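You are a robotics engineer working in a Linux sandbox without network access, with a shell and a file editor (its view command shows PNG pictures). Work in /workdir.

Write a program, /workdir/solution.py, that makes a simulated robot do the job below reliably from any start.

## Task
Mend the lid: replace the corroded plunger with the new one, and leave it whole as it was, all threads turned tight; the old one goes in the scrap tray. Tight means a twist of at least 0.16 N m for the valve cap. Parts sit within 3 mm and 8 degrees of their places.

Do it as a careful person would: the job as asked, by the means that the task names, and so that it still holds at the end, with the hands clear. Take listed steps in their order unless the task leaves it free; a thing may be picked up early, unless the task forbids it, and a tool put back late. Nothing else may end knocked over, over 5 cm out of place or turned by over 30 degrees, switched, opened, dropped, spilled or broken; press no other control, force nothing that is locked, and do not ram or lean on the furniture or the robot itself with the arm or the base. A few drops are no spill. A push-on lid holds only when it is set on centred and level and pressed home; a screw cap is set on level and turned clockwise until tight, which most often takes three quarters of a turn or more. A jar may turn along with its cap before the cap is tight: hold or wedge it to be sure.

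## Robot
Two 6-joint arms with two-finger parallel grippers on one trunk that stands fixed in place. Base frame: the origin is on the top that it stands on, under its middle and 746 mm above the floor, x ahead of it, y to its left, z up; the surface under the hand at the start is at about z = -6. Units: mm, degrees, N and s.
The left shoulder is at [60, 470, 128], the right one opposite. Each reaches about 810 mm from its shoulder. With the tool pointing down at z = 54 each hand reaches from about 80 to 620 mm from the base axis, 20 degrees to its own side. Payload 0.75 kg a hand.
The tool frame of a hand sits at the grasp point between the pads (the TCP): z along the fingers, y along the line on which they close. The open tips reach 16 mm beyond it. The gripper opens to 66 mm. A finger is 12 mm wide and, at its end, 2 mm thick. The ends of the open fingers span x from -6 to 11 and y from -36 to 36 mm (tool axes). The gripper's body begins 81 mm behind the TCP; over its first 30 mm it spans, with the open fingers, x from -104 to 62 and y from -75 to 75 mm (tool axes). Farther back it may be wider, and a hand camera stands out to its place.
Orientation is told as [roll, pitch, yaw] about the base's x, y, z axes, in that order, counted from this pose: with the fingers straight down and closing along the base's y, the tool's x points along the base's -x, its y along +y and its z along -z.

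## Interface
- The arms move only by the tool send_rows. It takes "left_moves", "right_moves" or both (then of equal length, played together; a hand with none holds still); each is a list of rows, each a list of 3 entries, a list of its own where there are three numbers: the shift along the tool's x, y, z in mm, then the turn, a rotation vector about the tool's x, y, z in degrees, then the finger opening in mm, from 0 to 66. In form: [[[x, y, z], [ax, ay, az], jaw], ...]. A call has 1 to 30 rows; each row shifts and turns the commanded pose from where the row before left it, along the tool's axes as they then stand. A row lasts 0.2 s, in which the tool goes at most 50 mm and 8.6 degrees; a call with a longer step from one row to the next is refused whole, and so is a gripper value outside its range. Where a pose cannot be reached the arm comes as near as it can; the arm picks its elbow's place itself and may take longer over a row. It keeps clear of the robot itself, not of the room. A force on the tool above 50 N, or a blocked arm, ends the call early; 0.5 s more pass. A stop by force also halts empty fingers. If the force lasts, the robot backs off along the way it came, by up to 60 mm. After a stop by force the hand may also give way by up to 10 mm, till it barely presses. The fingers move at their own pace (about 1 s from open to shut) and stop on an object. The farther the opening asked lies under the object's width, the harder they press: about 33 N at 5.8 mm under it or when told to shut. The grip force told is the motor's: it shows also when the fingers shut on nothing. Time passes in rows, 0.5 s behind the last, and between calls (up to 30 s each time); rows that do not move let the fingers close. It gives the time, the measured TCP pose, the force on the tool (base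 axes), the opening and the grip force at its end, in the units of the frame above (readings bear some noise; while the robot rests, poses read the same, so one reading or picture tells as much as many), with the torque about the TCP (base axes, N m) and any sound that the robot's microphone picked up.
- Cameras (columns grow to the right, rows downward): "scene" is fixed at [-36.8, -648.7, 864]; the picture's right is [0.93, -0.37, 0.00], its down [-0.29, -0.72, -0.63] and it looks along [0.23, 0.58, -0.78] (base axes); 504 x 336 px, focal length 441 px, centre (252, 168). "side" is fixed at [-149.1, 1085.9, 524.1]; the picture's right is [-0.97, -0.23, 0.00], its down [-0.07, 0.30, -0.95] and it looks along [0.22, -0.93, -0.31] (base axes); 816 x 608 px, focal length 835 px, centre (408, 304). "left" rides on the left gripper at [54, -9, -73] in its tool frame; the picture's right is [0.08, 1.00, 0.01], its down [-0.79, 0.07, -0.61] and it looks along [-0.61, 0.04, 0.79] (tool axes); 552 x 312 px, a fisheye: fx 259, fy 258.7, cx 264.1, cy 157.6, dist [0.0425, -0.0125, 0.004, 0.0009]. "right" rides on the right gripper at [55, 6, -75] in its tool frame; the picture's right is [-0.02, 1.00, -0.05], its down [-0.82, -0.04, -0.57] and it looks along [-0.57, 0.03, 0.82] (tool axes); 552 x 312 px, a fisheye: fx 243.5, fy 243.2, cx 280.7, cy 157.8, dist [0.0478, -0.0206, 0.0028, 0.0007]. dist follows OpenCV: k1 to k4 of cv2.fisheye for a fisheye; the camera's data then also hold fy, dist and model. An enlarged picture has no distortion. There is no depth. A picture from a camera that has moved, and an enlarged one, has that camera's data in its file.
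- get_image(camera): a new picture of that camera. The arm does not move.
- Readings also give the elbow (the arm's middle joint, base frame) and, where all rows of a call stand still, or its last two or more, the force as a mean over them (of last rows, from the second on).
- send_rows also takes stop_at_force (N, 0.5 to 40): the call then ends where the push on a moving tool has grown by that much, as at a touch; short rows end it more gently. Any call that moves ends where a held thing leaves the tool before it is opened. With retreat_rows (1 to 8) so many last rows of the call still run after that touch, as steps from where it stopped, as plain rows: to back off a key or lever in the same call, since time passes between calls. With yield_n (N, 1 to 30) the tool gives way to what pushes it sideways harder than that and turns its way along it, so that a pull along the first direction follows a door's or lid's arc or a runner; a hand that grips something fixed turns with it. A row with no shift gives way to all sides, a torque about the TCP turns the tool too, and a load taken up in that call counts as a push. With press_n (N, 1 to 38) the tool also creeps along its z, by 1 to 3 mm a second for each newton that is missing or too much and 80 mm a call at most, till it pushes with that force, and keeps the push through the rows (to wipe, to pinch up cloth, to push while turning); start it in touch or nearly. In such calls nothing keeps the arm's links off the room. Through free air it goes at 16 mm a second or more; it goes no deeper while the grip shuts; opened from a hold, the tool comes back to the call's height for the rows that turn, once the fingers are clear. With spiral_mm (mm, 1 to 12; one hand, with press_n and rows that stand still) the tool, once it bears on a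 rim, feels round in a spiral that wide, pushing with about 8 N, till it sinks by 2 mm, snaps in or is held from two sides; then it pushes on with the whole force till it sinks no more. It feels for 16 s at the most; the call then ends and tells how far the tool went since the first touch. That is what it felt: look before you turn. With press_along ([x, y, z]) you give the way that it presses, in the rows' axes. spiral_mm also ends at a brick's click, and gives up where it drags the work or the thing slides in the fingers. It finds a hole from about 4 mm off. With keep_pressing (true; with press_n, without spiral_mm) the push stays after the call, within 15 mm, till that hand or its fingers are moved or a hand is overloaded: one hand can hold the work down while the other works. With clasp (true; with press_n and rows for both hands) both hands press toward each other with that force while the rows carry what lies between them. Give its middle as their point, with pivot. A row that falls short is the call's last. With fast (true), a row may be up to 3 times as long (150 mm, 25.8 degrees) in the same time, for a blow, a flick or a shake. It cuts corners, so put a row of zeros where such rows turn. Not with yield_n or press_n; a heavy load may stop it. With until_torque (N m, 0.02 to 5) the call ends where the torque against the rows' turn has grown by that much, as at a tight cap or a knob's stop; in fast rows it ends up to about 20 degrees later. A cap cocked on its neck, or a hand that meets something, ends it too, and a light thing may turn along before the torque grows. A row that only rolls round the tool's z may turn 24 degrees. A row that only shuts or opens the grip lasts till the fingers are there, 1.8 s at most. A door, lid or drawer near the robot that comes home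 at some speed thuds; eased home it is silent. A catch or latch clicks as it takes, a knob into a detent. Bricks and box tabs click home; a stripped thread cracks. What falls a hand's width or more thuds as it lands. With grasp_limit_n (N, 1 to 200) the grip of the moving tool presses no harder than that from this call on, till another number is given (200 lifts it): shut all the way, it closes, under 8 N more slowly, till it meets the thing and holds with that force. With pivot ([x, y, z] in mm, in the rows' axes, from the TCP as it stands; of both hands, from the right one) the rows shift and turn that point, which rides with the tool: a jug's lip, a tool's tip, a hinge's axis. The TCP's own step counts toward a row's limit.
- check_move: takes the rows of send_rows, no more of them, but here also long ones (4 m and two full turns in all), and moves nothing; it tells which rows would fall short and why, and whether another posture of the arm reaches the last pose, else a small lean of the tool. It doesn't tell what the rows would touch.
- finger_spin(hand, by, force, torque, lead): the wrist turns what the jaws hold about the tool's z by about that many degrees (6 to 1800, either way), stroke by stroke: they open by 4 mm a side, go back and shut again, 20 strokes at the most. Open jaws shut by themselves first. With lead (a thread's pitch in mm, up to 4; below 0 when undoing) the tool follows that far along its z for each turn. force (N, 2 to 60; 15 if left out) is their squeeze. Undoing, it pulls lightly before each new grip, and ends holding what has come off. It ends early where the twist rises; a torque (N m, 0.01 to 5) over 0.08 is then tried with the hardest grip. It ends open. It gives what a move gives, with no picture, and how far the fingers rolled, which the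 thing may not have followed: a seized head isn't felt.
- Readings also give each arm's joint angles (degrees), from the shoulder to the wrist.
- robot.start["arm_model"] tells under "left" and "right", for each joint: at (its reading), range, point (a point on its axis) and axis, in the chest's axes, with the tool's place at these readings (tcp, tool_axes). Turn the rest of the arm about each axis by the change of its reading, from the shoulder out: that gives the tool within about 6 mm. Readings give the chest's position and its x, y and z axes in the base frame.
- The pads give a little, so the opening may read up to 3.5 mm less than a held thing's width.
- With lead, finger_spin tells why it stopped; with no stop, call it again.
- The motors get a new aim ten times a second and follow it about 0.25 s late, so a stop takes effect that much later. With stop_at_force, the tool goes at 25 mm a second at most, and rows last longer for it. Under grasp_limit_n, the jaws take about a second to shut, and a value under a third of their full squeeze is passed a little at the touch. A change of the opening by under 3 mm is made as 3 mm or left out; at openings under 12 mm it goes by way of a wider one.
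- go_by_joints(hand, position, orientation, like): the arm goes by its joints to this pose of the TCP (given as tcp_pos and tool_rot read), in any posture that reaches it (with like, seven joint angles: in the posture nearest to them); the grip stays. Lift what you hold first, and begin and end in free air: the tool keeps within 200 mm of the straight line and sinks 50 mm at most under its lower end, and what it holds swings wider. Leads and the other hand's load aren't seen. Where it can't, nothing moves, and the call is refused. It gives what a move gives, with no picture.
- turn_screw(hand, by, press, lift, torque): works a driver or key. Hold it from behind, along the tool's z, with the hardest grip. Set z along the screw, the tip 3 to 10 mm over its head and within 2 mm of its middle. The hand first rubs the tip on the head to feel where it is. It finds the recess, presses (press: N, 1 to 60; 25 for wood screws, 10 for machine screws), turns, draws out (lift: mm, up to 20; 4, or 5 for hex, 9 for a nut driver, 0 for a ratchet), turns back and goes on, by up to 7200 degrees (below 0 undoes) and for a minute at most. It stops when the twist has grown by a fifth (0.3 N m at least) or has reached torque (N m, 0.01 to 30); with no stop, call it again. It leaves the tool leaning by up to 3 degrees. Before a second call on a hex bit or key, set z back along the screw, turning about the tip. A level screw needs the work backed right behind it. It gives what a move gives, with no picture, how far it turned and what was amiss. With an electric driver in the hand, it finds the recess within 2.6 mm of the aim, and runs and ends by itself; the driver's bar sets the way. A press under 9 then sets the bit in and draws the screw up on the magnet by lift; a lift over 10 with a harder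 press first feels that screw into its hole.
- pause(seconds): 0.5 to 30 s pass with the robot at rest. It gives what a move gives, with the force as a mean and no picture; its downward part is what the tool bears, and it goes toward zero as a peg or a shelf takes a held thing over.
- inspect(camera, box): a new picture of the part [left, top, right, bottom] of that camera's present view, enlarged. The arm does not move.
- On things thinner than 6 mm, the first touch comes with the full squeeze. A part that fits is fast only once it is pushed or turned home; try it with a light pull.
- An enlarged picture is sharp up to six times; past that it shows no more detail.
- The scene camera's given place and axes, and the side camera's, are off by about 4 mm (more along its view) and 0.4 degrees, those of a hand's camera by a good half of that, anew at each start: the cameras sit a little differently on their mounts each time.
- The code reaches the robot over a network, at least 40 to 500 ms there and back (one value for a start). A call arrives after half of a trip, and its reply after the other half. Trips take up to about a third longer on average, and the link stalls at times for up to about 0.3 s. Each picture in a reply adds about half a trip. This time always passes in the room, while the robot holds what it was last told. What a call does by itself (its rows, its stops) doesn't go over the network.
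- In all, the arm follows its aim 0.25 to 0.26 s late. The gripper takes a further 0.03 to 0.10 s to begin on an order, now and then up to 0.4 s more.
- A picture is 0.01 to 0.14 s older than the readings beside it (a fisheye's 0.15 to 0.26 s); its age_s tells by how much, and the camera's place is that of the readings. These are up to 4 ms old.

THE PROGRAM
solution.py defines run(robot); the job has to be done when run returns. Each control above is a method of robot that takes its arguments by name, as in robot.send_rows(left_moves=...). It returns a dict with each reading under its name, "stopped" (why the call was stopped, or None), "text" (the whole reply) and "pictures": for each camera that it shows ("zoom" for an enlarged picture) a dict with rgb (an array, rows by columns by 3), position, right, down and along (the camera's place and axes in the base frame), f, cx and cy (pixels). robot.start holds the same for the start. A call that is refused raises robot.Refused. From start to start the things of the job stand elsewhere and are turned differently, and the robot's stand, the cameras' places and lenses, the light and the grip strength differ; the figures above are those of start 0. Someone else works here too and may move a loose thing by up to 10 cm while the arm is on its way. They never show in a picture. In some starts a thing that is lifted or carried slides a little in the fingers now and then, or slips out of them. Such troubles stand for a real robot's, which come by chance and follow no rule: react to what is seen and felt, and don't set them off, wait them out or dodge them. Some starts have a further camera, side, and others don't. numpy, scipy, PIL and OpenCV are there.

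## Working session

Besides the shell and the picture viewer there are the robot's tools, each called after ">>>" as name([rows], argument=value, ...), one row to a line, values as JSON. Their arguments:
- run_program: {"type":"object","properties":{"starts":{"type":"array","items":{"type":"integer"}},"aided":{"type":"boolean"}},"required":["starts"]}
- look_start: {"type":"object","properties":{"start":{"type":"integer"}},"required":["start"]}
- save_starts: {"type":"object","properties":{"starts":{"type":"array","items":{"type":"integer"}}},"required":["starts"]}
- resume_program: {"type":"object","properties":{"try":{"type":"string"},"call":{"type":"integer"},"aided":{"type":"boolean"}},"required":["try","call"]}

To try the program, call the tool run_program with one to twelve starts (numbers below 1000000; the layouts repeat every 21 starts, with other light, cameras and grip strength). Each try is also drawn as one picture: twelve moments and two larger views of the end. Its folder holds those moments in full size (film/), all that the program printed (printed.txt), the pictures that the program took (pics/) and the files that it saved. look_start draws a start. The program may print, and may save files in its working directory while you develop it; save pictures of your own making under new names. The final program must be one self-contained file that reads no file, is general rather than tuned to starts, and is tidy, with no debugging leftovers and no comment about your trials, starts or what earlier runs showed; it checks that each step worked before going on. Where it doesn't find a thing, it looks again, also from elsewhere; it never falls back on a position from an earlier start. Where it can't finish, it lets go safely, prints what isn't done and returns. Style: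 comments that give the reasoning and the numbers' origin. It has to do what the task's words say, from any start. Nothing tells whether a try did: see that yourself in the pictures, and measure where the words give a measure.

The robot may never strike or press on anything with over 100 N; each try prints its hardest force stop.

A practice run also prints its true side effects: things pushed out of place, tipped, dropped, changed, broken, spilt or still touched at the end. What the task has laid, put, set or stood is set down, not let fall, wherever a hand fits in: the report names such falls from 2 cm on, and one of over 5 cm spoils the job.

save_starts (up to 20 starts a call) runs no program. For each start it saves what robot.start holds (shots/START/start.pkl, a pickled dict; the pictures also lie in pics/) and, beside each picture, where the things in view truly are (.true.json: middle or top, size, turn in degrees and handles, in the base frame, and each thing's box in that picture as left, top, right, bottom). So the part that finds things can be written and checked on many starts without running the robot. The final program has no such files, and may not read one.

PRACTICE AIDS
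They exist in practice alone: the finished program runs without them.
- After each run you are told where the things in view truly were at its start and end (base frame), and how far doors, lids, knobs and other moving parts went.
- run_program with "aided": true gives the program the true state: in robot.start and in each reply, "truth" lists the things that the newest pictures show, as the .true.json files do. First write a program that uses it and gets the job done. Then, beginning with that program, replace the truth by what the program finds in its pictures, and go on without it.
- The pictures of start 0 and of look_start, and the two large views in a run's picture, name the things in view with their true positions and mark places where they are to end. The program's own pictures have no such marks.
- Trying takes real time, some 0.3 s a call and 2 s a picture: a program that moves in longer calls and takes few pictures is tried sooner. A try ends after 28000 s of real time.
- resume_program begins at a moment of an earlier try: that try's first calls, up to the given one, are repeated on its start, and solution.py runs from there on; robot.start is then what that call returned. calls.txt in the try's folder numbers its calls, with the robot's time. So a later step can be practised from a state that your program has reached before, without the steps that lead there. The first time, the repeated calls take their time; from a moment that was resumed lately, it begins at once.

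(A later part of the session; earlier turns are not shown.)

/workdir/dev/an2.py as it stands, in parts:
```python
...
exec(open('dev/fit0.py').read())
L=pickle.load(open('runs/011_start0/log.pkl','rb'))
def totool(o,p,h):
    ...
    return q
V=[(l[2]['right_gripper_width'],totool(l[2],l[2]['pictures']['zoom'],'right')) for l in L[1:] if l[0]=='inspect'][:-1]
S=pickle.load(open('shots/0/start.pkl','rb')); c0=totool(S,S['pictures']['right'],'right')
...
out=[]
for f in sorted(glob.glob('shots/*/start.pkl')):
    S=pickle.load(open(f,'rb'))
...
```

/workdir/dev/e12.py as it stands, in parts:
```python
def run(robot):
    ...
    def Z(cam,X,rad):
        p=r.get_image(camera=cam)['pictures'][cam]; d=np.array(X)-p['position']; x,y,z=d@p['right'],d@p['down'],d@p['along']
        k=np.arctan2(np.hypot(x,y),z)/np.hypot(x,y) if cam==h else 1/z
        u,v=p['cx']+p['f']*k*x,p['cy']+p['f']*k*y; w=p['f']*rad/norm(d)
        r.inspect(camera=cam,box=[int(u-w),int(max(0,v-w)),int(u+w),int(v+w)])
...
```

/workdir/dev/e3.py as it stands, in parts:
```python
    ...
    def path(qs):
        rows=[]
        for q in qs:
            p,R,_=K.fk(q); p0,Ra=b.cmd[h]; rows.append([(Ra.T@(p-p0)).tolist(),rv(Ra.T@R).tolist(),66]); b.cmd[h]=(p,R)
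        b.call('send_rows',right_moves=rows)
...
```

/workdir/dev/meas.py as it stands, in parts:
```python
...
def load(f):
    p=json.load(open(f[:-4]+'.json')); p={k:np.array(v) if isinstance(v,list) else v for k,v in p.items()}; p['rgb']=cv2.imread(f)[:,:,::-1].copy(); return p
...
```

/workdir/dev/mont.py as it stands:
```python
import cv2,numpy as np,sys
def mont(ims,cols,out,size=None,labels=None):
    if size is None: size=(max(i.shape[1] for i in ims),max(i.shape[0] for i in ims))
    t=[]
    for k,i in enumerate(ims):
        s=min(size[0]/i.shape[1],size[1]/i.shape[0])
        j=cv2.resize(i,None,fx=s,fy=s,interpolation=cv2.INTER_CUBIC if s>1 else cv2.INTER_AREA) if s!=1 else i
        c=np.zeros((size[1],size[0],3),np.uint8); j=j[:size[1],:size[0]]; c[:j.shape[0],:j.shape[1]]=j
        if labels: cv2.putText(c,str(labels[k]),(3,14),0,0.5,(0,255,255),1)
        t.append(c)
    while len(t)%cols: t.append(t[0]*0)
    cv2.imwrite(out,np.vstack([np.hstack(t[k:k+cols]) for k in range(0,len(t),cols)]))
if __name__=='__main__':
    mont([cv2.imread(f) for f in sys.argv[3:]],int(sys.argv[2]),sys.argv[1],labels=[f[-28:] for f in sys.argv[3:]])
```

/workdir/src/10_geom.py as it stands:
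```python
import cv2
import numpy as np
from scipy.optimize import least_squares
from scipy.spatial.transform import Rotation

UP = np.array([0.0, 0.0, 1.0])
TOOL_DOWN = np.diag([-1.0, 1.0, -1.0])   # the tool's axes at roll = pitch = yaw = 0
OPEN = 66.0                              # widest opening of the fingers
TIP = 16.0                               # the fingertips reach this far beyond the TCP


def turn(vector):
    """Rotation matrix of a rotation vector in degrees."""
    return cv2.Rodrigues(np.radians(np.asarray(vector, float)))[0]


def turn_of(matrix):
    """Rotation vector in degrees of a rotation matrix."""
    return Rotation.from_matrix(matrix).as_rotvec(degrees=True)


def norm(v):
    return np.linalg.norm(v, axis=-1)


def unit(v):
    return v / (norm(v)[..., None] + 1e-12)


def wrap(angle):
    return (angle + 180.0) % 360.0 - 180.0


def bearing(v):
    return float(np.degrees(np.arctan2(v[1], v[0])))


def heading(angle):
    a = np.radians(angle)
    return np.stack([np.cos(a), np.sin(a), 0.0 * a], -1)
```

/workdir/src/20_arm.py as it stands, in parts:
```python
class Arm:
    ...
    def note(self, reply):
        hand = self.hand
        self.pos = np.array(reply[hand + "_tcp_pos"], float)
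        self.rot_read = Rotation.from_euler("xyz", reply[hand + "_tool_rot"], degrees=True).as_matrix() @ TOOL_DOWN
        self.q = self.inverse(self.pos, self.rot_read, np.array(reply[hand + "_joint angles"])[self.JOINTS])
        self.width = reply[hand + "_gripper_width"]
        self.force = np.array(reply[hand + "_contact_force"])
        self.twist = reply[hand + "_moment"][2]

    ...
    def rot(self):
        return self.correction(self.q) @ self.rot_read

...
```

View /workdir/dev/a.png

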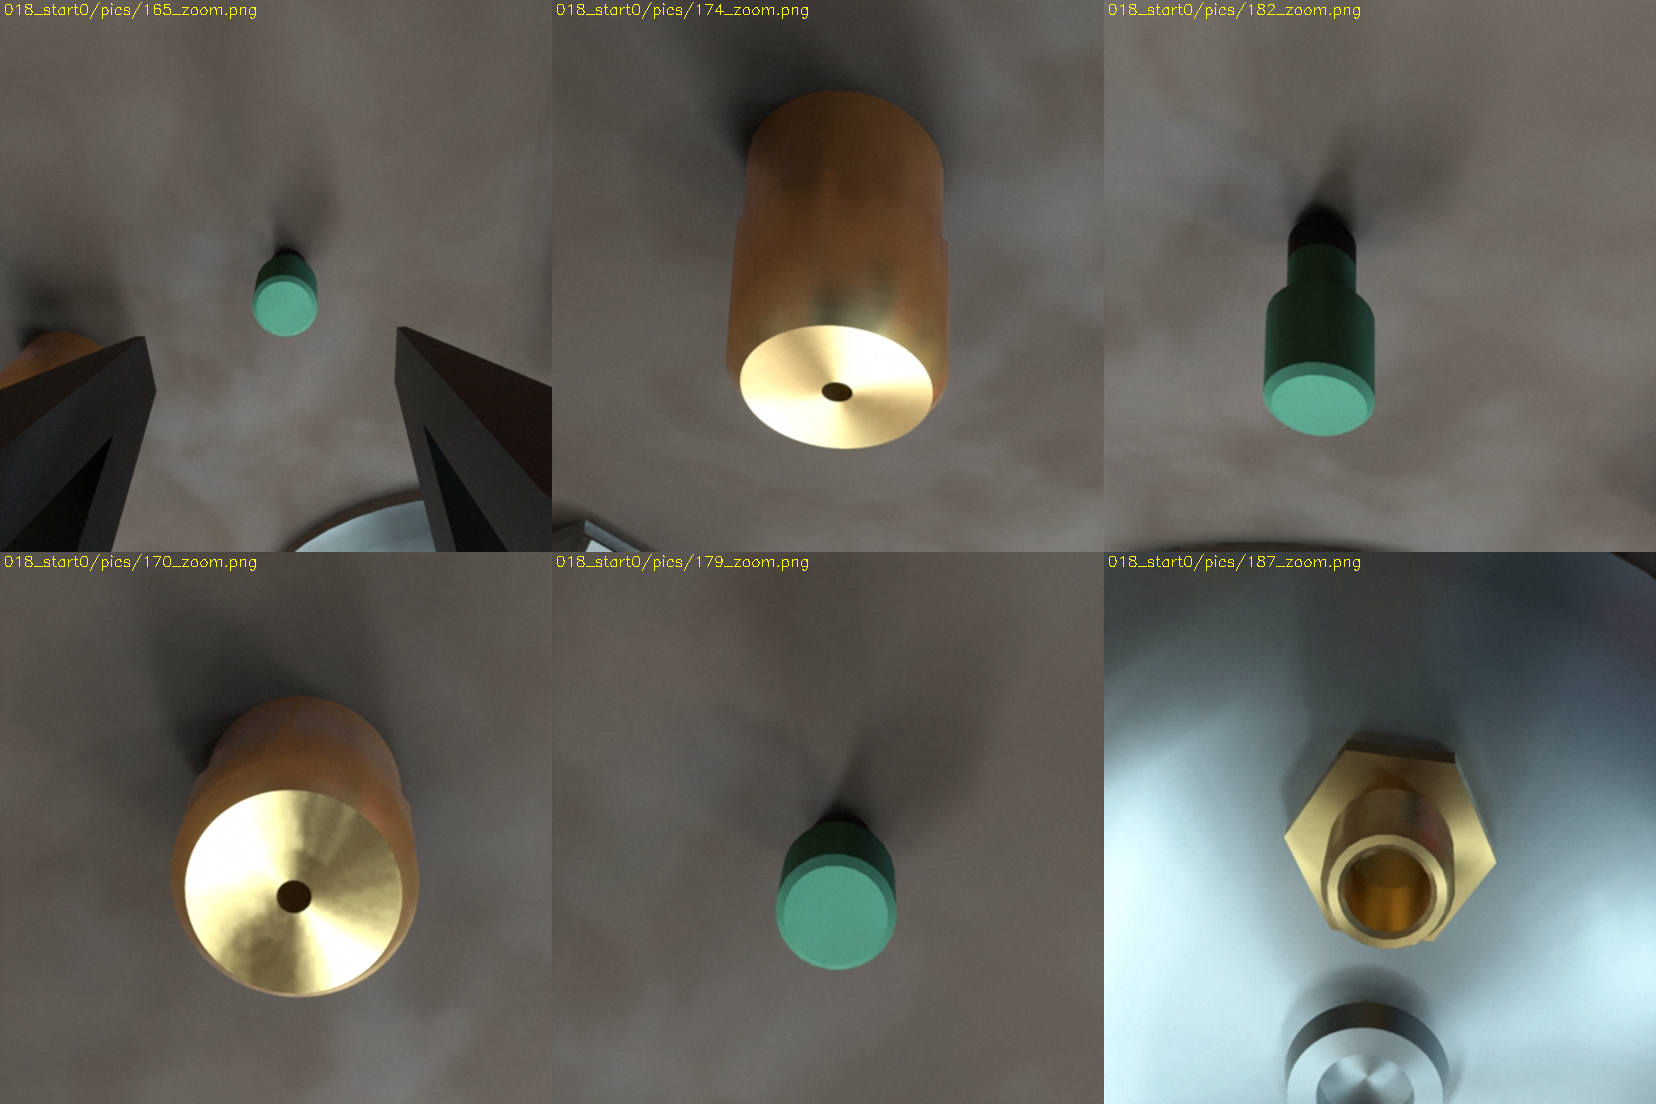

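```bash
cd /workdir && cat > src/30_view.py <<'E'
class View:
    """One picture, with its camera's place in some frame."""

    def __init__(self, picture, eye=None, axes=None):
        self.rgb = picture["rgb"]
        self.eye = np.array(picture["position"] if eye is None else eye, float)
        self.axes = camera_axes(picture) if axes is None else axes
        self.focal = np.array([picture["f"], picture.get("fy", picture["f"])])
        self.centre = np.array([picture["cx"], picture["cy"]]) - 0.5   # pixels are counted by their middles
        self.bend = np.array(picture["dist"]) if picture.get("model") == "fisheye" else None
        self.size = np.array(self.rgb.shape[1::-1])
        self.clear = np.ones(self.rgb.shape[:2], np.uint8)             # 0 where the hand is in the way
        # On a log scale an edge is as strong in the shade as in the light; the 16 keeps grain down.
        self.tone = np.log(cv2.GaussianBlur(self.rgb.astype(np.float32), (0, 0), 0.9) + 16.0)

    def stretch(self, angle):
        return 1.0 + sum(k * angle ** (2 * i + 2) for i, k in enumerate(self.bend))

    def project(self, points):
        local = (points - self.eye) @ self.axes
        if self.bend is None:
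            flat = local[..., :2] / np.maximum(local[..., 2:], 1.0)
        else:
            angle = np.arctan2(norm(local[..., :2]), local[..., 2])
            flat = unit(local[..., :2]) * (angle * self.stretch(angle))[..., None]
        return self.centre + self.focal * flat

    def rays(self, pixels):
        flat = (pixels - self.centre) / self.focal
        if self.bend is not None:
            angle = norm(flat)
            for _ in range(8):
                angle = norm(flat) / self.stretch(angle)
            flat = unit(flat) * np.tan(np.minimum(angle, 1.5))[..., None]
        return unit(np.concatenate([flat, np.ones_like(flat[..., :1])], -1)) @ self.axes.T

    def on_level(self, pixels, height):
        rays = self.rays(pixels)
        return self.eye + rays * (height - self.eye[2]) / np.minimum(rays[..., 2:], -0.05)

    def pixels_per_mm(self, point):
        return self.focal[0] / norm(point - self.eye)

    def cells(self, pixels):
        """Rows and columns of these pixels, and whether each of them shows the room."""
        whole = np.rint(pixels).astype(np.int32)
        inside = np.clip(whole, 3, self.size - 4)
        rows, columns = inside[..., 1], inside[..., 0]
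        return rows, columns, (rows == whole[..., 1]) & (columns == whole[..., 0]) & (self.clear[rows, columns] > 0)

    def hide(self, points, margin=0.012):
        """Mark what lies behind the convex body of these points, and a margin in radians, as unseen."""
        hull = cv2.convexHull(np.rint(np.clip(self.project(points), -2e4, 2e4)).astype(np.int32))
        cv2.fillConvexPoly(self.clear, hull, 0)
        cv2.polylines(self.clear, [hull], True, 0, int(2 * margin * self.focal[0]) + 3)

    def normals(self, points, tangents):
        pixels = self.project(points)
        return pixels, unit(self.project(points + 0.1 * tangents) - pixels)[:, ::-1] * [1, -1]

    @cached_property
    def gradient(self):
        """The steepest colour channel's slope at each pixel, and the slope that mere grain gives."""
        dx, dy = (cv2.Sobel(self.tone, cv2.CV_32F, *order, scale=0.125) for order in ((1, 0), (0, 1)))
        best = (dx * dx + dy * dy).argmax(2)[..., None]
        dx, dy = (np.take_along_axis(d, best, 2)[..., 0] for d in (dx, dy))
        return dx, dy, max(float(np.median(np.hypot(dx, dy)[self.clear > 0])), 0.004)

    @cached_property
    def distances(self):
        """For each of 12 directions, every pixel's distance from the nearest edge that runs that way."""
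        dx, dy, grain = self.gradient
        gain = 100.0 / grain
        edges = cv2.Canny((dx * gain).astype(np.int16), (dy * gain).astype(np.int16), 250, 500, L2gradient=True) > 0
        angle = np.arctan2(dy, dx) * 12 / np.pi
        return np.array([cv2.distanceTransform((~edges | (abs((angle - k + 6) % 12 - 6) > 1.3)).astype(np.uint8),
                                               cv2.DIST_L2, 3) for k in range(12)])

    def match(self, points, tangents, shifts, slack):
        """For each shift of an outline, how much of it lies on edges of the picture: 0 to 1. slack is in pixels."""
        normals = self.normals(points + shifts.mean(0), tangents)[1]
        way = np.rint(np.arctan2(normals[:, 1], normals[:, 0]) * 12 / np.pi).astype(int) % 12
        rows, columns, seen = self.cells(self.project(points + shifts[:, None]))
        near = np.maximum(0.0, 1.0 - (self.distances[way, rows, columns] / slack) ** 2)
        return (near * seen).sum(1) / np.maximum(seen.sum(1), 0.4 * len(points))

    def edges_near(self, points, tangents, reach):
        """The picture's edge across each outline point, within reach pixels: place, normal, and whether found."""
        pixels, normals = self.normals(points, tangents)
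        steps = np.arange(-reach - 1.0, reach + 1.01, 0.25)
        across = (pixels[:, None] + steps[:, None] * normals[:, None]).astype(np.float32)
        tones = cv2.remap(self.tone, across[..., 0], across[..., 1], cv2.INTER_CUBIC, borderMode=cv2.BORDER_REPLICATE)
        slope = abs(tones[:, 6:] - tones[:, :-6]).max(2) / 1.5
        peak = slope[:, 1:-1] * (slope[:, 1:-1] >= np.maximum(slope[:, 2:], slope[:, :-2]))
        peak *= peak > 2.5 * self.gradient[2]
        best = (np.sqrt(peak) * np.exp(-(steps[4:-4] / reach) ** 2)).argmax(1)
        found = pixels + steps[4:-4][best, None] * normals
        return found, normals, (peak.max(1) > 0) & self.cells(found)[2]


def camera_axes(picture):
    return Rotation.from_matrix(np.array([picture[k] for k in ("right", "down", "along")]).T).as_matrix()


def grid(*spans):
    """All points of a box about zero, given as (half size, step) for x, y and z."""
    return np.stack(np.meshgrid(*[np.arange(-(half // step), half // step + 0.5) * step for half, step in spans]),
                    -1).reshape(-1, 3)


class Shape:
    """A part made of upright turned pieces (x, [(radius, height), ...]), with the circles that show as edges."""

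    def __init__(self, pieces, rings, lines=()):
        self.pieces = [(x, np.array(profile, float)) for x, profile in pieces]
        self.rings, self.lines = list(rings), list(lines)
        self.height = max(profile[-1, 1] for _, profile in self.pieces)
        self.radius = max(profile[:, 0].max() for _, profile in self.pieces)

    def __add__(self, other):
        return Shape(self.pieces + other.pieces, self.rings + other.rings, self.lines + other.lines)

    def moved(self, dx, dz):
        return Shape([(x + dx, profile + [0, dz]) for x, profile in self.pieces],
                     [(x + dx, r, z + dz) for x, r, z in self.rings])

    def hull(self):
        around = heading(np.arange(0, 360, 20.0))
        return np.vstack([r * around + [x, 0, z] for x, profile in self.pieces for r, z in profile])

    def outline(self, eye):
        """Points and tangents of the edges that can be seen from eye, in the part's own frame."""
        points, tangents, lines = [], [], list(self.lines)
        for x, r, z in self.rings:
            angles = np.linspace(0, 360, int(14 * r ** 0.55), endpoint=False)
            points.append(r * heading(angles) + [x, 0, z])
            tangents.append(heading(angles + 90))
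        for x, profile in self.pieces:
            towards = eye[:2] - [x, 0]
            for (r0, z0), (r1, z1) in zip(profile, profile[1:]):
                if r0 == r1 and z1 - z0 > 6 and norm(towards) > r0:   # a wall shows where the view grazes it
                    for side in (-1, 1):
                        out = r0 * heading(bearing(towards) + side * np.degrees(np.arccos(r0 / norm(towards))))
                        lines.append((out + [x, 0, z0], out + [x, 0, z1]))
        for a, b in lines:
            count = int(norm(np.cross(b - a, unit(eye - a))) / 1.2)
            points.append(a + np.outer(np.arange(count) + 0.5, b - a) / max(count, 1))
            tangents.append(np.tile(unit(b - a), (count, 1)))
        points, tangents = np.vstack(points), np.vstack(tangents)
        sight = points[:, None] + unit(eye - points)[:, None] * np.geomspace(0.6, 70, 16)[:, None]
        seen = np.ones(len(points), bool)
        for x, profile in self.pieces:
            wall = np.interp(sight[..., 2], profile[:, 1], profile[:, 0], left=0, right=0)
            seen &= (norm(sight[..., :2] - [x, 0]) > wall - 0.05).all(1)
        return points[seen], tangents[seen]


class Pose:
    """A shape at some place, turn and scale."""

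    def __init__(self, shape, pos, rot, scale):
        self.shape, self.pos, self.rot, self.scale = shape, np.array(pos, float), rot, scale

    def at(self, local):
        return self.pos + self.scale * np.asarray(local, float) @ self.rot.T

    def outline(self, view):
        points, tangents = self.shape.outline((view.eye - self.pos) @ self.rot / self.scale)
        return self.at(points), tangents @ self.rot.T

    def nudged(self, shift, twist=(0, 0, 0), about=None):
        about, step = self.pos if about is None else about, turn(twist)
        return Pose(self.shape, about + step @ (self.pos - about) + shift, step @ self.rot, self.scale)

    def score(self, view, slack=2.0):
        return float(view.match(*self.outline(view), np.zeros((1, 3)), slack)[0])

    def search(self, view, shifts, step):
        """The best of these shifts, which lie step mm apart, as (score, pose)."""
        scores = view.match(*self.outline(view), shifts, max(1.5, 1.2 * step * view.pixels_per_mm(self.pos)))
        return float(scores.max()), self.nudged(shifts[scores.argmax()])

    def fit(self, view, spread, reach=(6, 4, 3, 2, 2)):
        """Pull the outline onto the picture's edges. spread tells how far (3 x mm, 3 x degrees) it may be off."""
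        pose, moved, spread = self, np.zeros(6), np.maximum(spread, 1e-3)
        for pixels in reach:
            points, tangents = pose.outline(view)
            found, normals, good = view.edges_near(points, tangents, pixels)
            points, found, normals = points[good], found[good], normals[good]
            lever, here = np.radians(points - pose.pos), view.project(points)
            ways = list(np.eye(3)) + [np.cross(axis, lever) for axis in np.eye(3)]
            slopes = np.stack([((view.project(points + 0.01 * w) - here) * normals).sum(1) / 0.01 for w in ways], 1)
            miss, step = ((found - here) * normals).sum(1), np.zeros(6)
            for _ in range(6):   # Cauchy weights let stray edges go
                weighted = slopes.T / (1.0 + ((miss - slopes @ step) / (0.3 * pixels)) ** 2)
                step = np.linalg.solve(weighted @ slopes + np.diag(spread ** -2.0),
                                       weighted @ miss - moved / spread ** 2)
            pose, moved = pose.nudged(step[:3], step[3:]), moved + step
        return pose


E
sed -i '1i from functools import cached_property\n' src/10_geom.py
cat > dev/off.py <<'E'
import sys,pickle,glob,os; sys.path.insert(0,'/workdir/dev')
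from mont import mont
for f in sorted(glob.glob('/workdir/src/*.py')): exec(compile(open(f).read(),f,'exec'))
from scipy.optimize import least_squares
np.set_printoptions(precision=2,suppress=True,linewidth=220)
def loadlog(d):
    L=pickle.load(open(d+'/log.pkl','rb'))
    for n,k,o in L:
        for p in (o.get('pictures') or {}).values():
            if p['rgb'].ndim<3: p['rgb']=cv2.imdecode(p['rgb'],1)
    return L
def draw(v,*poses,mask=False):
    im=v.rgb[:,:,::-1].copy()
    if mask: im[v.clear==0]=im[v.clear==0]//2+np.array([60,0,0],np.uint8)
    for p,c in zip(poses,[(0,255,0),(255,0,255),(0,255,255),(255,255,0)]*9):
        if p is None: continue
        for u in v.project(p if isinstance(p,np.ndarray) else p.outline(v)[0]):
            if abs(u).max()<1e4: cv2.circle(im,tuple(np.round(u*4).astype(int).tolist()),3,c,-1,cv2.LINE_AA,2)
    return im
def rd(o,h): return np.array(o[h+'_tcp_pos']),Rotation.from_euler('xyz',o[h+'_tool_rot'],degrees=True).as_matrix()@TOOL_DOWN
E
cat > dev/g1.py <<'E'
exec(open('dev/off.py').read())
L=loadlog('runs/018_start0'); Z=[o['pictures']['zoom'] for n,k,o in L[1:] if n=='inspect']
C=turn([-2.1,-1.5,0]); V=[View(p,None,C@camera_axes(p)) for p in Z[:6]]
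def cap(g):
    rt,rh,rk,zk1,zk0,rs=g; return Shape([(0,[(rs,0),(rs,zk0),(rk,zk0+.01),(rk,zk1),(12,rt)])],[(0,rs,0),(0,12,rt),(0,rh,rt)])
def plg(g):
    h,rt,zc,zh,rs,zt=g; return Shape([(0,[(3,0),(rs,3),(rs,zh),(7,zh+.01),(7,zc),(rt,h)])],[(0,rs,zt),(0,7,zh),(0,7,zc),(0,rt,h),(0,3,0)])
ims=[]
for mk,g,vs,X in ((cap,[33,2,14,30,12,13],V[:2],[233,-184,-4]),(plg,[27,6,26,14,4.5,6],V[2:4],[171,-198,-4])):
    g=np.array(g,float); g0=g.copy(); P=[]
    for v in vs:
        s,p=Pose(mk(g),X,np.eye(3),.94).search(v,grid((12,1),(12,1),(10,2)),1); p=p.fit(v,[5,5,5,1,1,1],(10,6,4,3)); P.append(p); print(s,p.score(v),p.pos,turn_of(p.rot))
    for w in (8,6,4,3,3):
        E=[]
        for v,p in zip(vs,P):
            e,n,ok=v.edges_near(*p.outline(v),w); E.append((e[ok],n[ok]))
        def f(x):
            r=[]
            for i,(v,p,(e,n)) in enumerate(zip(vs,P,E)):
                q=p.nudged(x[6*i:6*i+3],x[6*i+3:6*i+6]); q.shape=mk(x[12:]); u,nn=v.normals(*q.outline(v)); j=(norm(e[:,None]-u)+20*(1-abs(n@nn.T))).argmin(1)
                r+=[((e-u[j])*nn[j]).sum(1),turn_of(q.rot)*3]
            return np.concatenate(r+[(x[12:]-g0)*.3])
        r=least_squares(f,np.r_[np.zeros(12),g],loss='cauchy',f_scale=w/4,diff_step=None); g=r.x[12:]
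        P=[p.nudged(r.x[6*i:6*i+3],r.x[6*i+3:6*i+6]) for i,p in enumerate(P)]
        for p in P: p.shape=mk(g)
    print(g,np.median(abs(r.fun)),[(p.pos,turn_of(p.rot)) for p in P])
    ims+=[draw(v,p) for v,p in zip(vs,P)]
ims+=[Z[5]['rgb'][:,:,::-1],cv2.resize(Z[8]['rgb'][:,:,::-1],(552,552))]
mont(ims,3,'dev/a.png')
E
python3 dev/g1.py
```

```text
0.9261751196337472 0.8534436805225979 [ 237.   -190.45   -4.96] [ 0.5  -0.32 -0.  ]
0.8704709560484742 0.8032782583525686 [ 235.05 -191.65   -7.63] [ 0.81  0.92 -0.  ]
[32.83  1.79 13.75 30.   12.   12.9 ] 0.24954532971586119 [(array([ 236.82, -190.62,   -4.54]), array([ 0.31, -0.16, -0.  ])), (array([ 234.62, -192.11,   -7.09]), array([ 0.66,  1.06, -0.  ]))]
0.9696456381681697 0.8393718272716075 [ 176.11 -202.39   -7.17] [0.14 0.08 0.  ]
0.714338945564093 0.4452812467302595 [ 182.85 -198.9   -11.12] [1.12 2.9  0.01]
[25.63  6.   24.56 12.51  4.5   4.18] 0.2552625624120376 [(array([ 176.08, -202.22,   -5.91]), array([0.48, 0.14, 0.  ])), (array([ 184.31, -201.78,   -7.92]), array([ 0.12,  0.02, -0.  ]))]
```

View /workdir/dev/a.png

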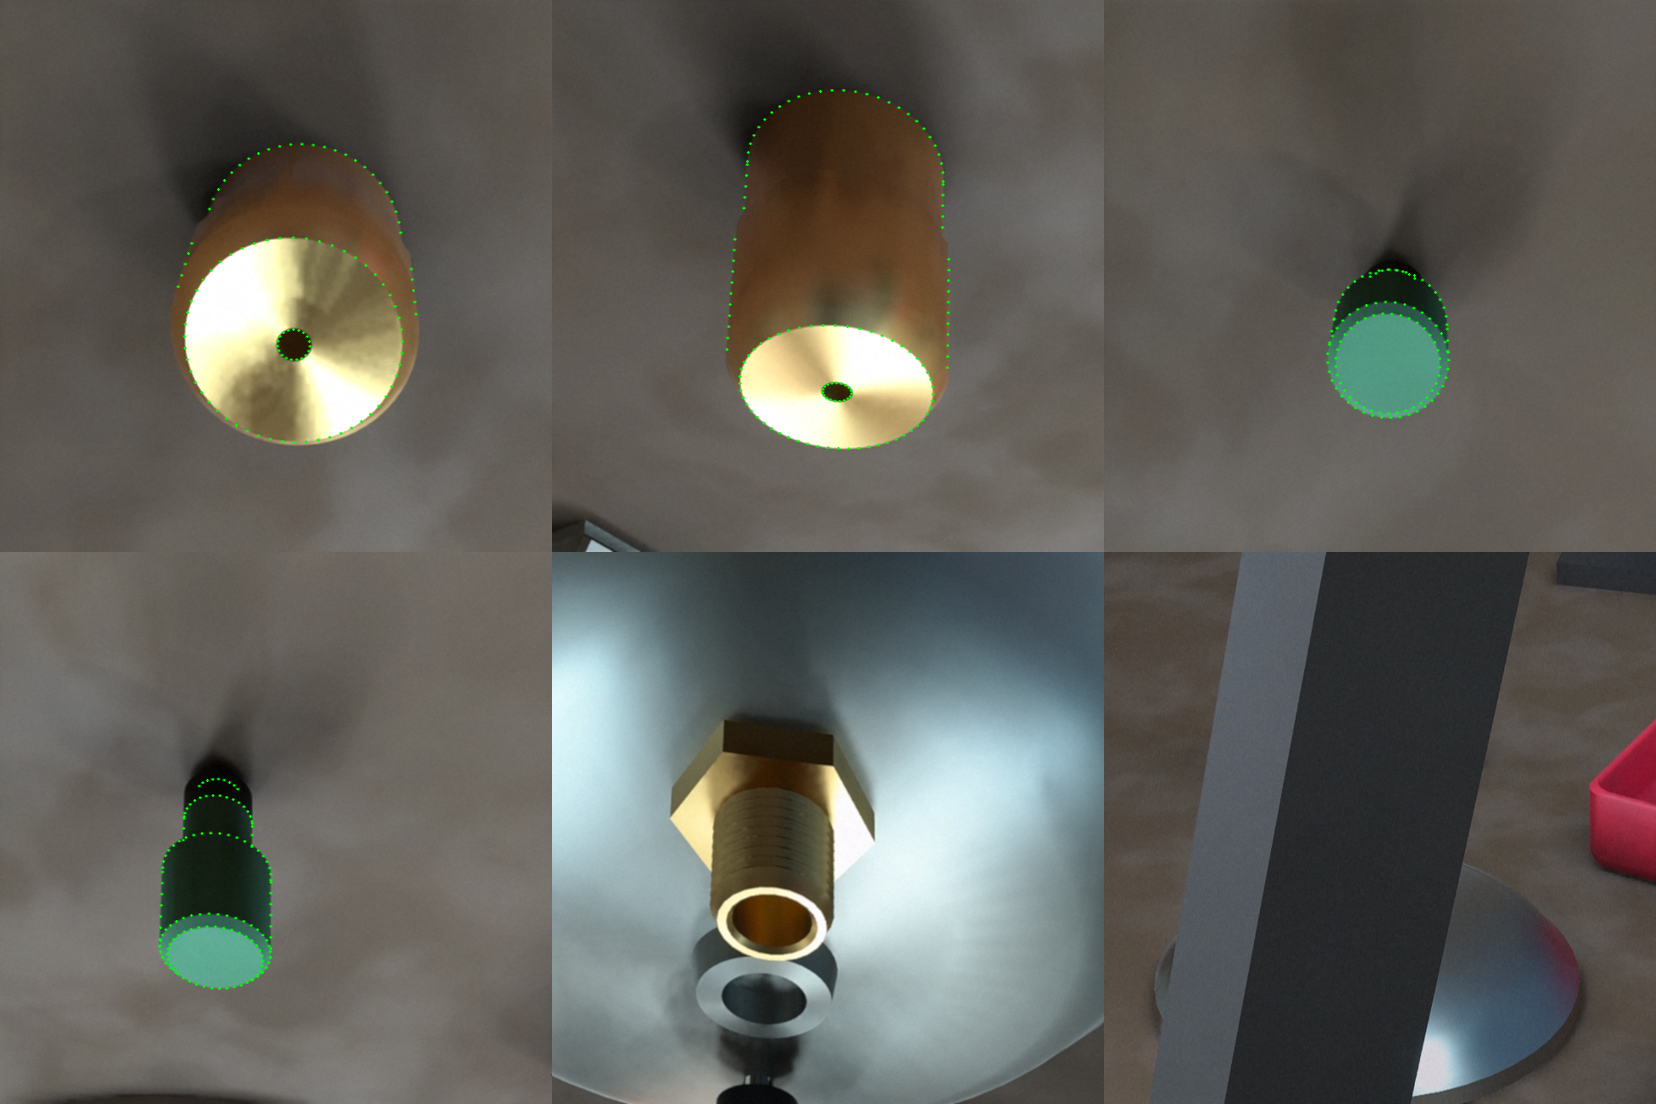

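```bash
cd /workdir && python3 - <<'E'
s=open('src/30_view.py').read()
s=s.replace("""        self.height = max(profile[-1, 1] for _, profile in self.pieces)
        self.radius = max(profile[:, 0].max() for _, profile in self.pieces)
""","")
open('src/30_view.py','w').write(s)
E
cat > dev/g2.py <<'E'
exec(open('dev/off.py').read())
def toolview(o,p,h):
    P,R=rd(o,h); return View(p,R.T@(p['position']-P),R.T@camera_axes(p))
def lines(g,w):
    c,a0,a1,ax,ay,bx,by,zt=g; th=1.3; out=[]
    for s in(-1,1):
        for a,b in (((a0,th,zt),(a0+30*ax,th+30*ay,zt-30)),((a0,0,zt),(a1,0,zt)),((a1,0,zt),(a1-30*bx,30*by,zt-30)),((a0,0,zt),(a0,th,zt))):
            out.append([np.array([v[0],s*(v[1]+w/2+c),v[2]]) for v in(a,b)])
    return out
def pts(g,w):
    P=[];T=[]
    for (a,b),n in zip(lines(g,w),(20,8,20,1)*2):
        P.append(a+np.outer(np.linspace(.1,.9,n) if n>1 else [.5],b-a)); T.append(np.tile(unit(b-a),(n,1)))
    return np.vstack(P),np.vstack(T)
g=np.array([0,7,-2,.3,.3,.3,.09,16]); D=[]
for f in sorted(glob.glob('shots/*/start.pkl')):
    S=pickle.load(open(f,'rb'))
    for h in('left','right'): D.append([f+h,[(S[h+'_gripper_width'],toolview(S,S['pictures'][h],h))],np.zeros(3)])
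L=loadlog('runs/011_start0'); d=[d for d in D if d[0]=='shots/0/start.pklright'][0]; c0=d[1][0][1]
Z=[(l[2]['right_gripper_width'],View(l[2]['pictures']['zoom'],c0.eye,c0.axes)) for l in L[1:] if l[0]=='inspect'][1:6]; d[1]+=Z
for it,ww in enumerate((4,3,3,2,2,2)):
    E=[]
    for d in D:
        w,v=d[1][0]
        if it in(0,2):
            sh=grid((9,1),(8,1),(10,2)); sc=v.match(*pts(g,w),sh,3)-.001*norm(sh)**2; d[2]=sh[sc.argmax()]
        E.append([v.edges_near(pts(g,w)[0]+d[2],pts(g,w)[1],ww*(2 if v.bend is None else 1)) for w,v in d[1]])
    def f(x):
        r=[]; c={}
        for i,(d,e) in enumerate(zip(D,E)):
            t=x[8+3*i:11+3*i]
            for (w,v),(u,n,ok) in zip(d[1],e):
                if w not in c: c[w]=pts(x[:8],w)[0]
                r.append(((v.project(c[w]+t)-u)*n).sum(1)[ok])
            r.append(t*.05)
        return np.concatenate(r)
    r=least_squares(f,np.r_[g,np.concatenate([d[2] for d in D])],loss='cauchy',f_scale=ww/4,max_nfev=6); g=r.x[:8]
    for i,d in enumerate(D): d[2]=r.x[8+3*i:11+3*i]
    T=np.array([d[2] for d in D]); print(np.round(g,3).tolist(),np.median(abs(r.fun)),T.mean(0),T.std(0))
sc=np.array([d[1][0][1].match(*pts(g,d[1][0][0]),d[2][None],1.5)[0] for d in D]); print(np.sort(sc)[:10],np.median(sc))
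print([ (d[0],d[2]) for d in D if '/0/' in d[0]], 'cam std',np.array([d[2]@d[1][0][1].axes for d in D]).std(0),abs(T).max(0))
ims=[draw(D[i][1][0][1],pts(g,66)[0]+D[i][2]) for i in sc.argsort()[:4]]
d=[d for d in D if d[0]=='shots/0/start.pklright'][0]
ims+=[draw(v,pts(g,w)[0]+d[2])[240:] for w,v in (Z[0],Z[3])]
mont(ims,3,'dev/a.png')
E
time python3 dev/g2.py
```

```text
Traceback (most recent call last):
  File "/workdir/dev/g2.py", line 19, in <module>
    L=loadlog('runs/011_start0'); d=[d for d in D if d[0]=='shots/0/start.pklright'][0]; c0=d[1][0][1]
  File "<string>", line 8, in loadlog
ValueError: too many values to unpack (expected 3)

real	0m1.078s
user	0m0.709s
sys	0m0.341s
```

View /workdir/dev/a.png

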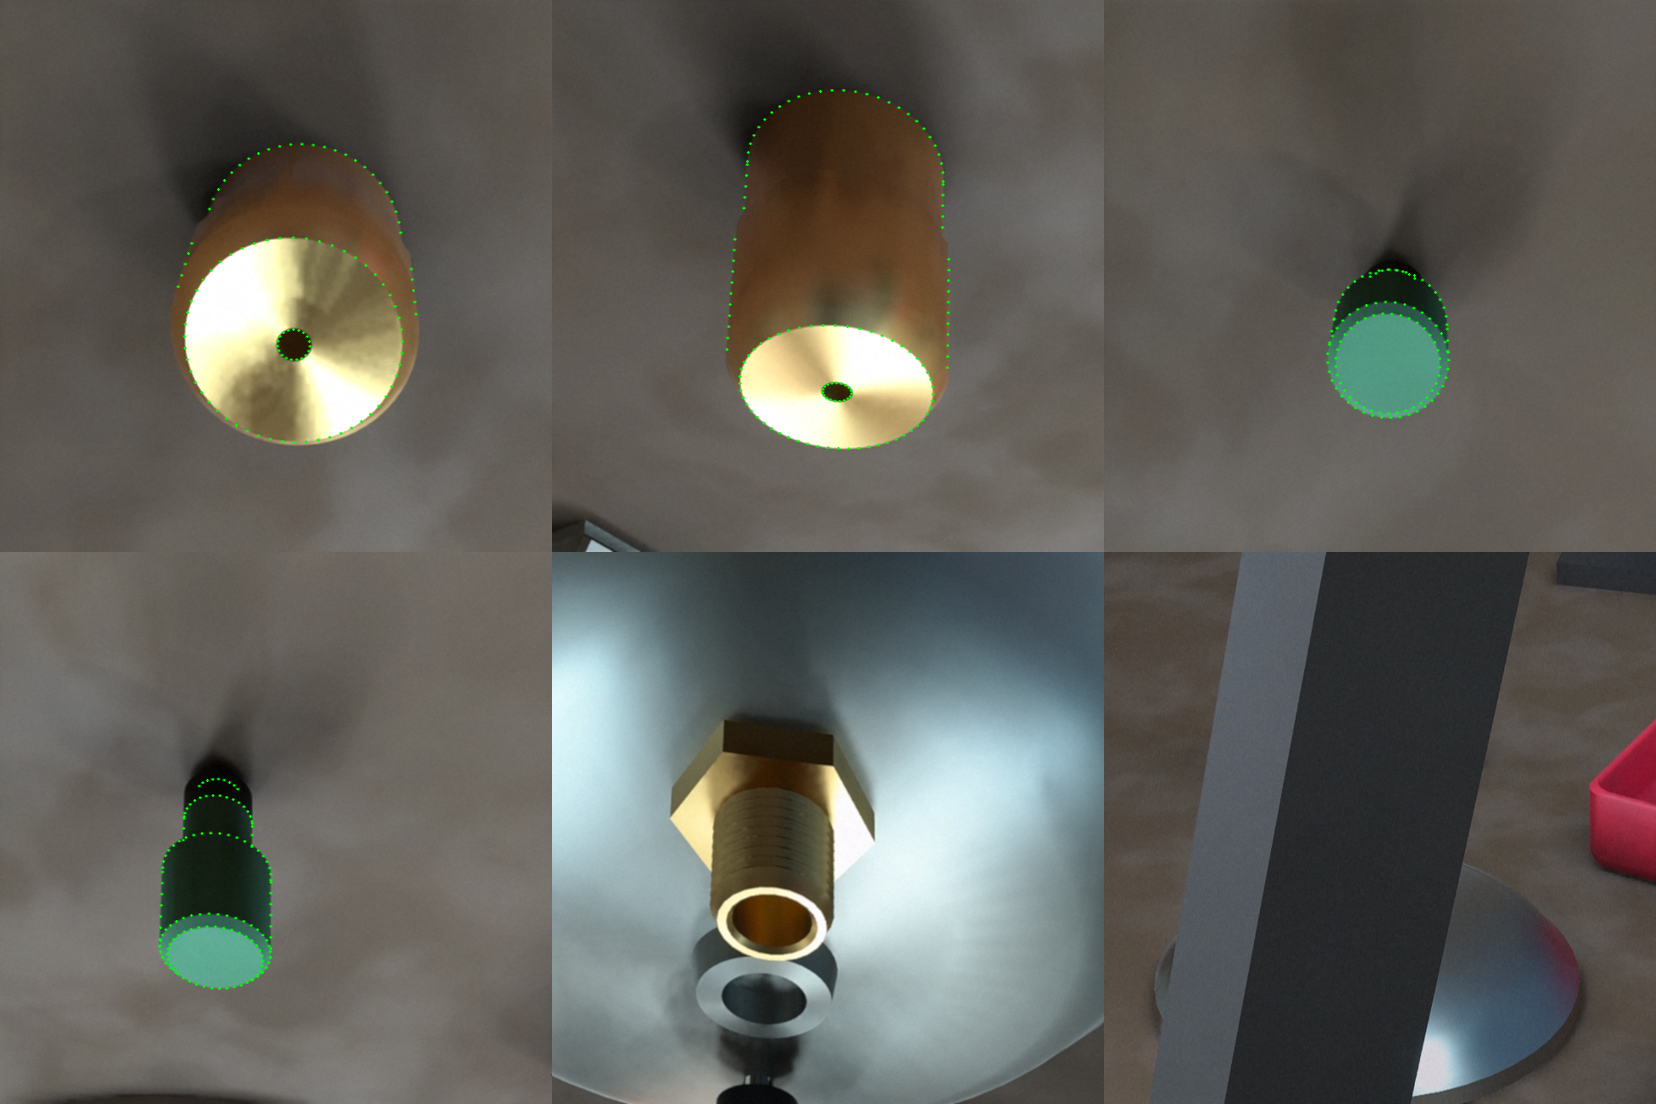

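```bash
cd /workdir && sed -i "s/    L=pickle.load(open(d+'\/log.pkl','rb'))/    L=[l[:3] for l in pickle.load(open(d+'\/log.pkl','rb'))]/" dev/off.py && time python3 dev/g2.py
```

```text
[0.245, 7.707, -2.104, 0.267, 0.27, 0.322, 0.083, 16.013] 0.344264773396239 [0.43 0.11 0.82] [2.   1.53 2.36]
[0.133, 7.954, -1.912, 0.218, 0.403, 0.338, 0.089, 15.612] 0.24229897445604057 [0.44 0.14 0.82] [2.04 1.51 2.35]
[0.008, 8.36, -1.432, 0.202, 0.441, 0.347, 0.093, 15.668] 0.21178126419455384 [0.18 0.13 0.37] [2.03 1.51 2.38]
[-0.023, 8.596, -1.208, 0.198, 0.447, 0.35, 0.094, 15.955] 0.21235895325446152 [-0.    0.13 -0.  ] [2.03 1.5  2.38]
[-0.004, 8.572, -1.254, 0.198, 0.447, 0.347, 0.093, 16.015] 0.22678002345245668 [-0.    0.13 -0.  ] [2.03 1.5  2.39]
[-0.009, 8.574, -1.243, 0.199, 0.447, 0.348, 0.093, 15.999] 0.23307203902725565 [-0.    0.14 -0.  ] [2.03 1.5  2.38]
[0.72 0.74 0.74 0.78 0.78 0.78 0.79 0.79 0.81 0.81] 0.8936244030388034
[('shots/0/start.pklleft', array([ 0.71,  0.28, -2.68])), ('shots/0/start.pklright', array([ 2.61, -2.9 ,  1.02]))] cam std [1.5  1.37 2.81] [6.63 3.67 6.95]
real	0m40.917s
user	0m44.587s
sys	0m1.649s
```

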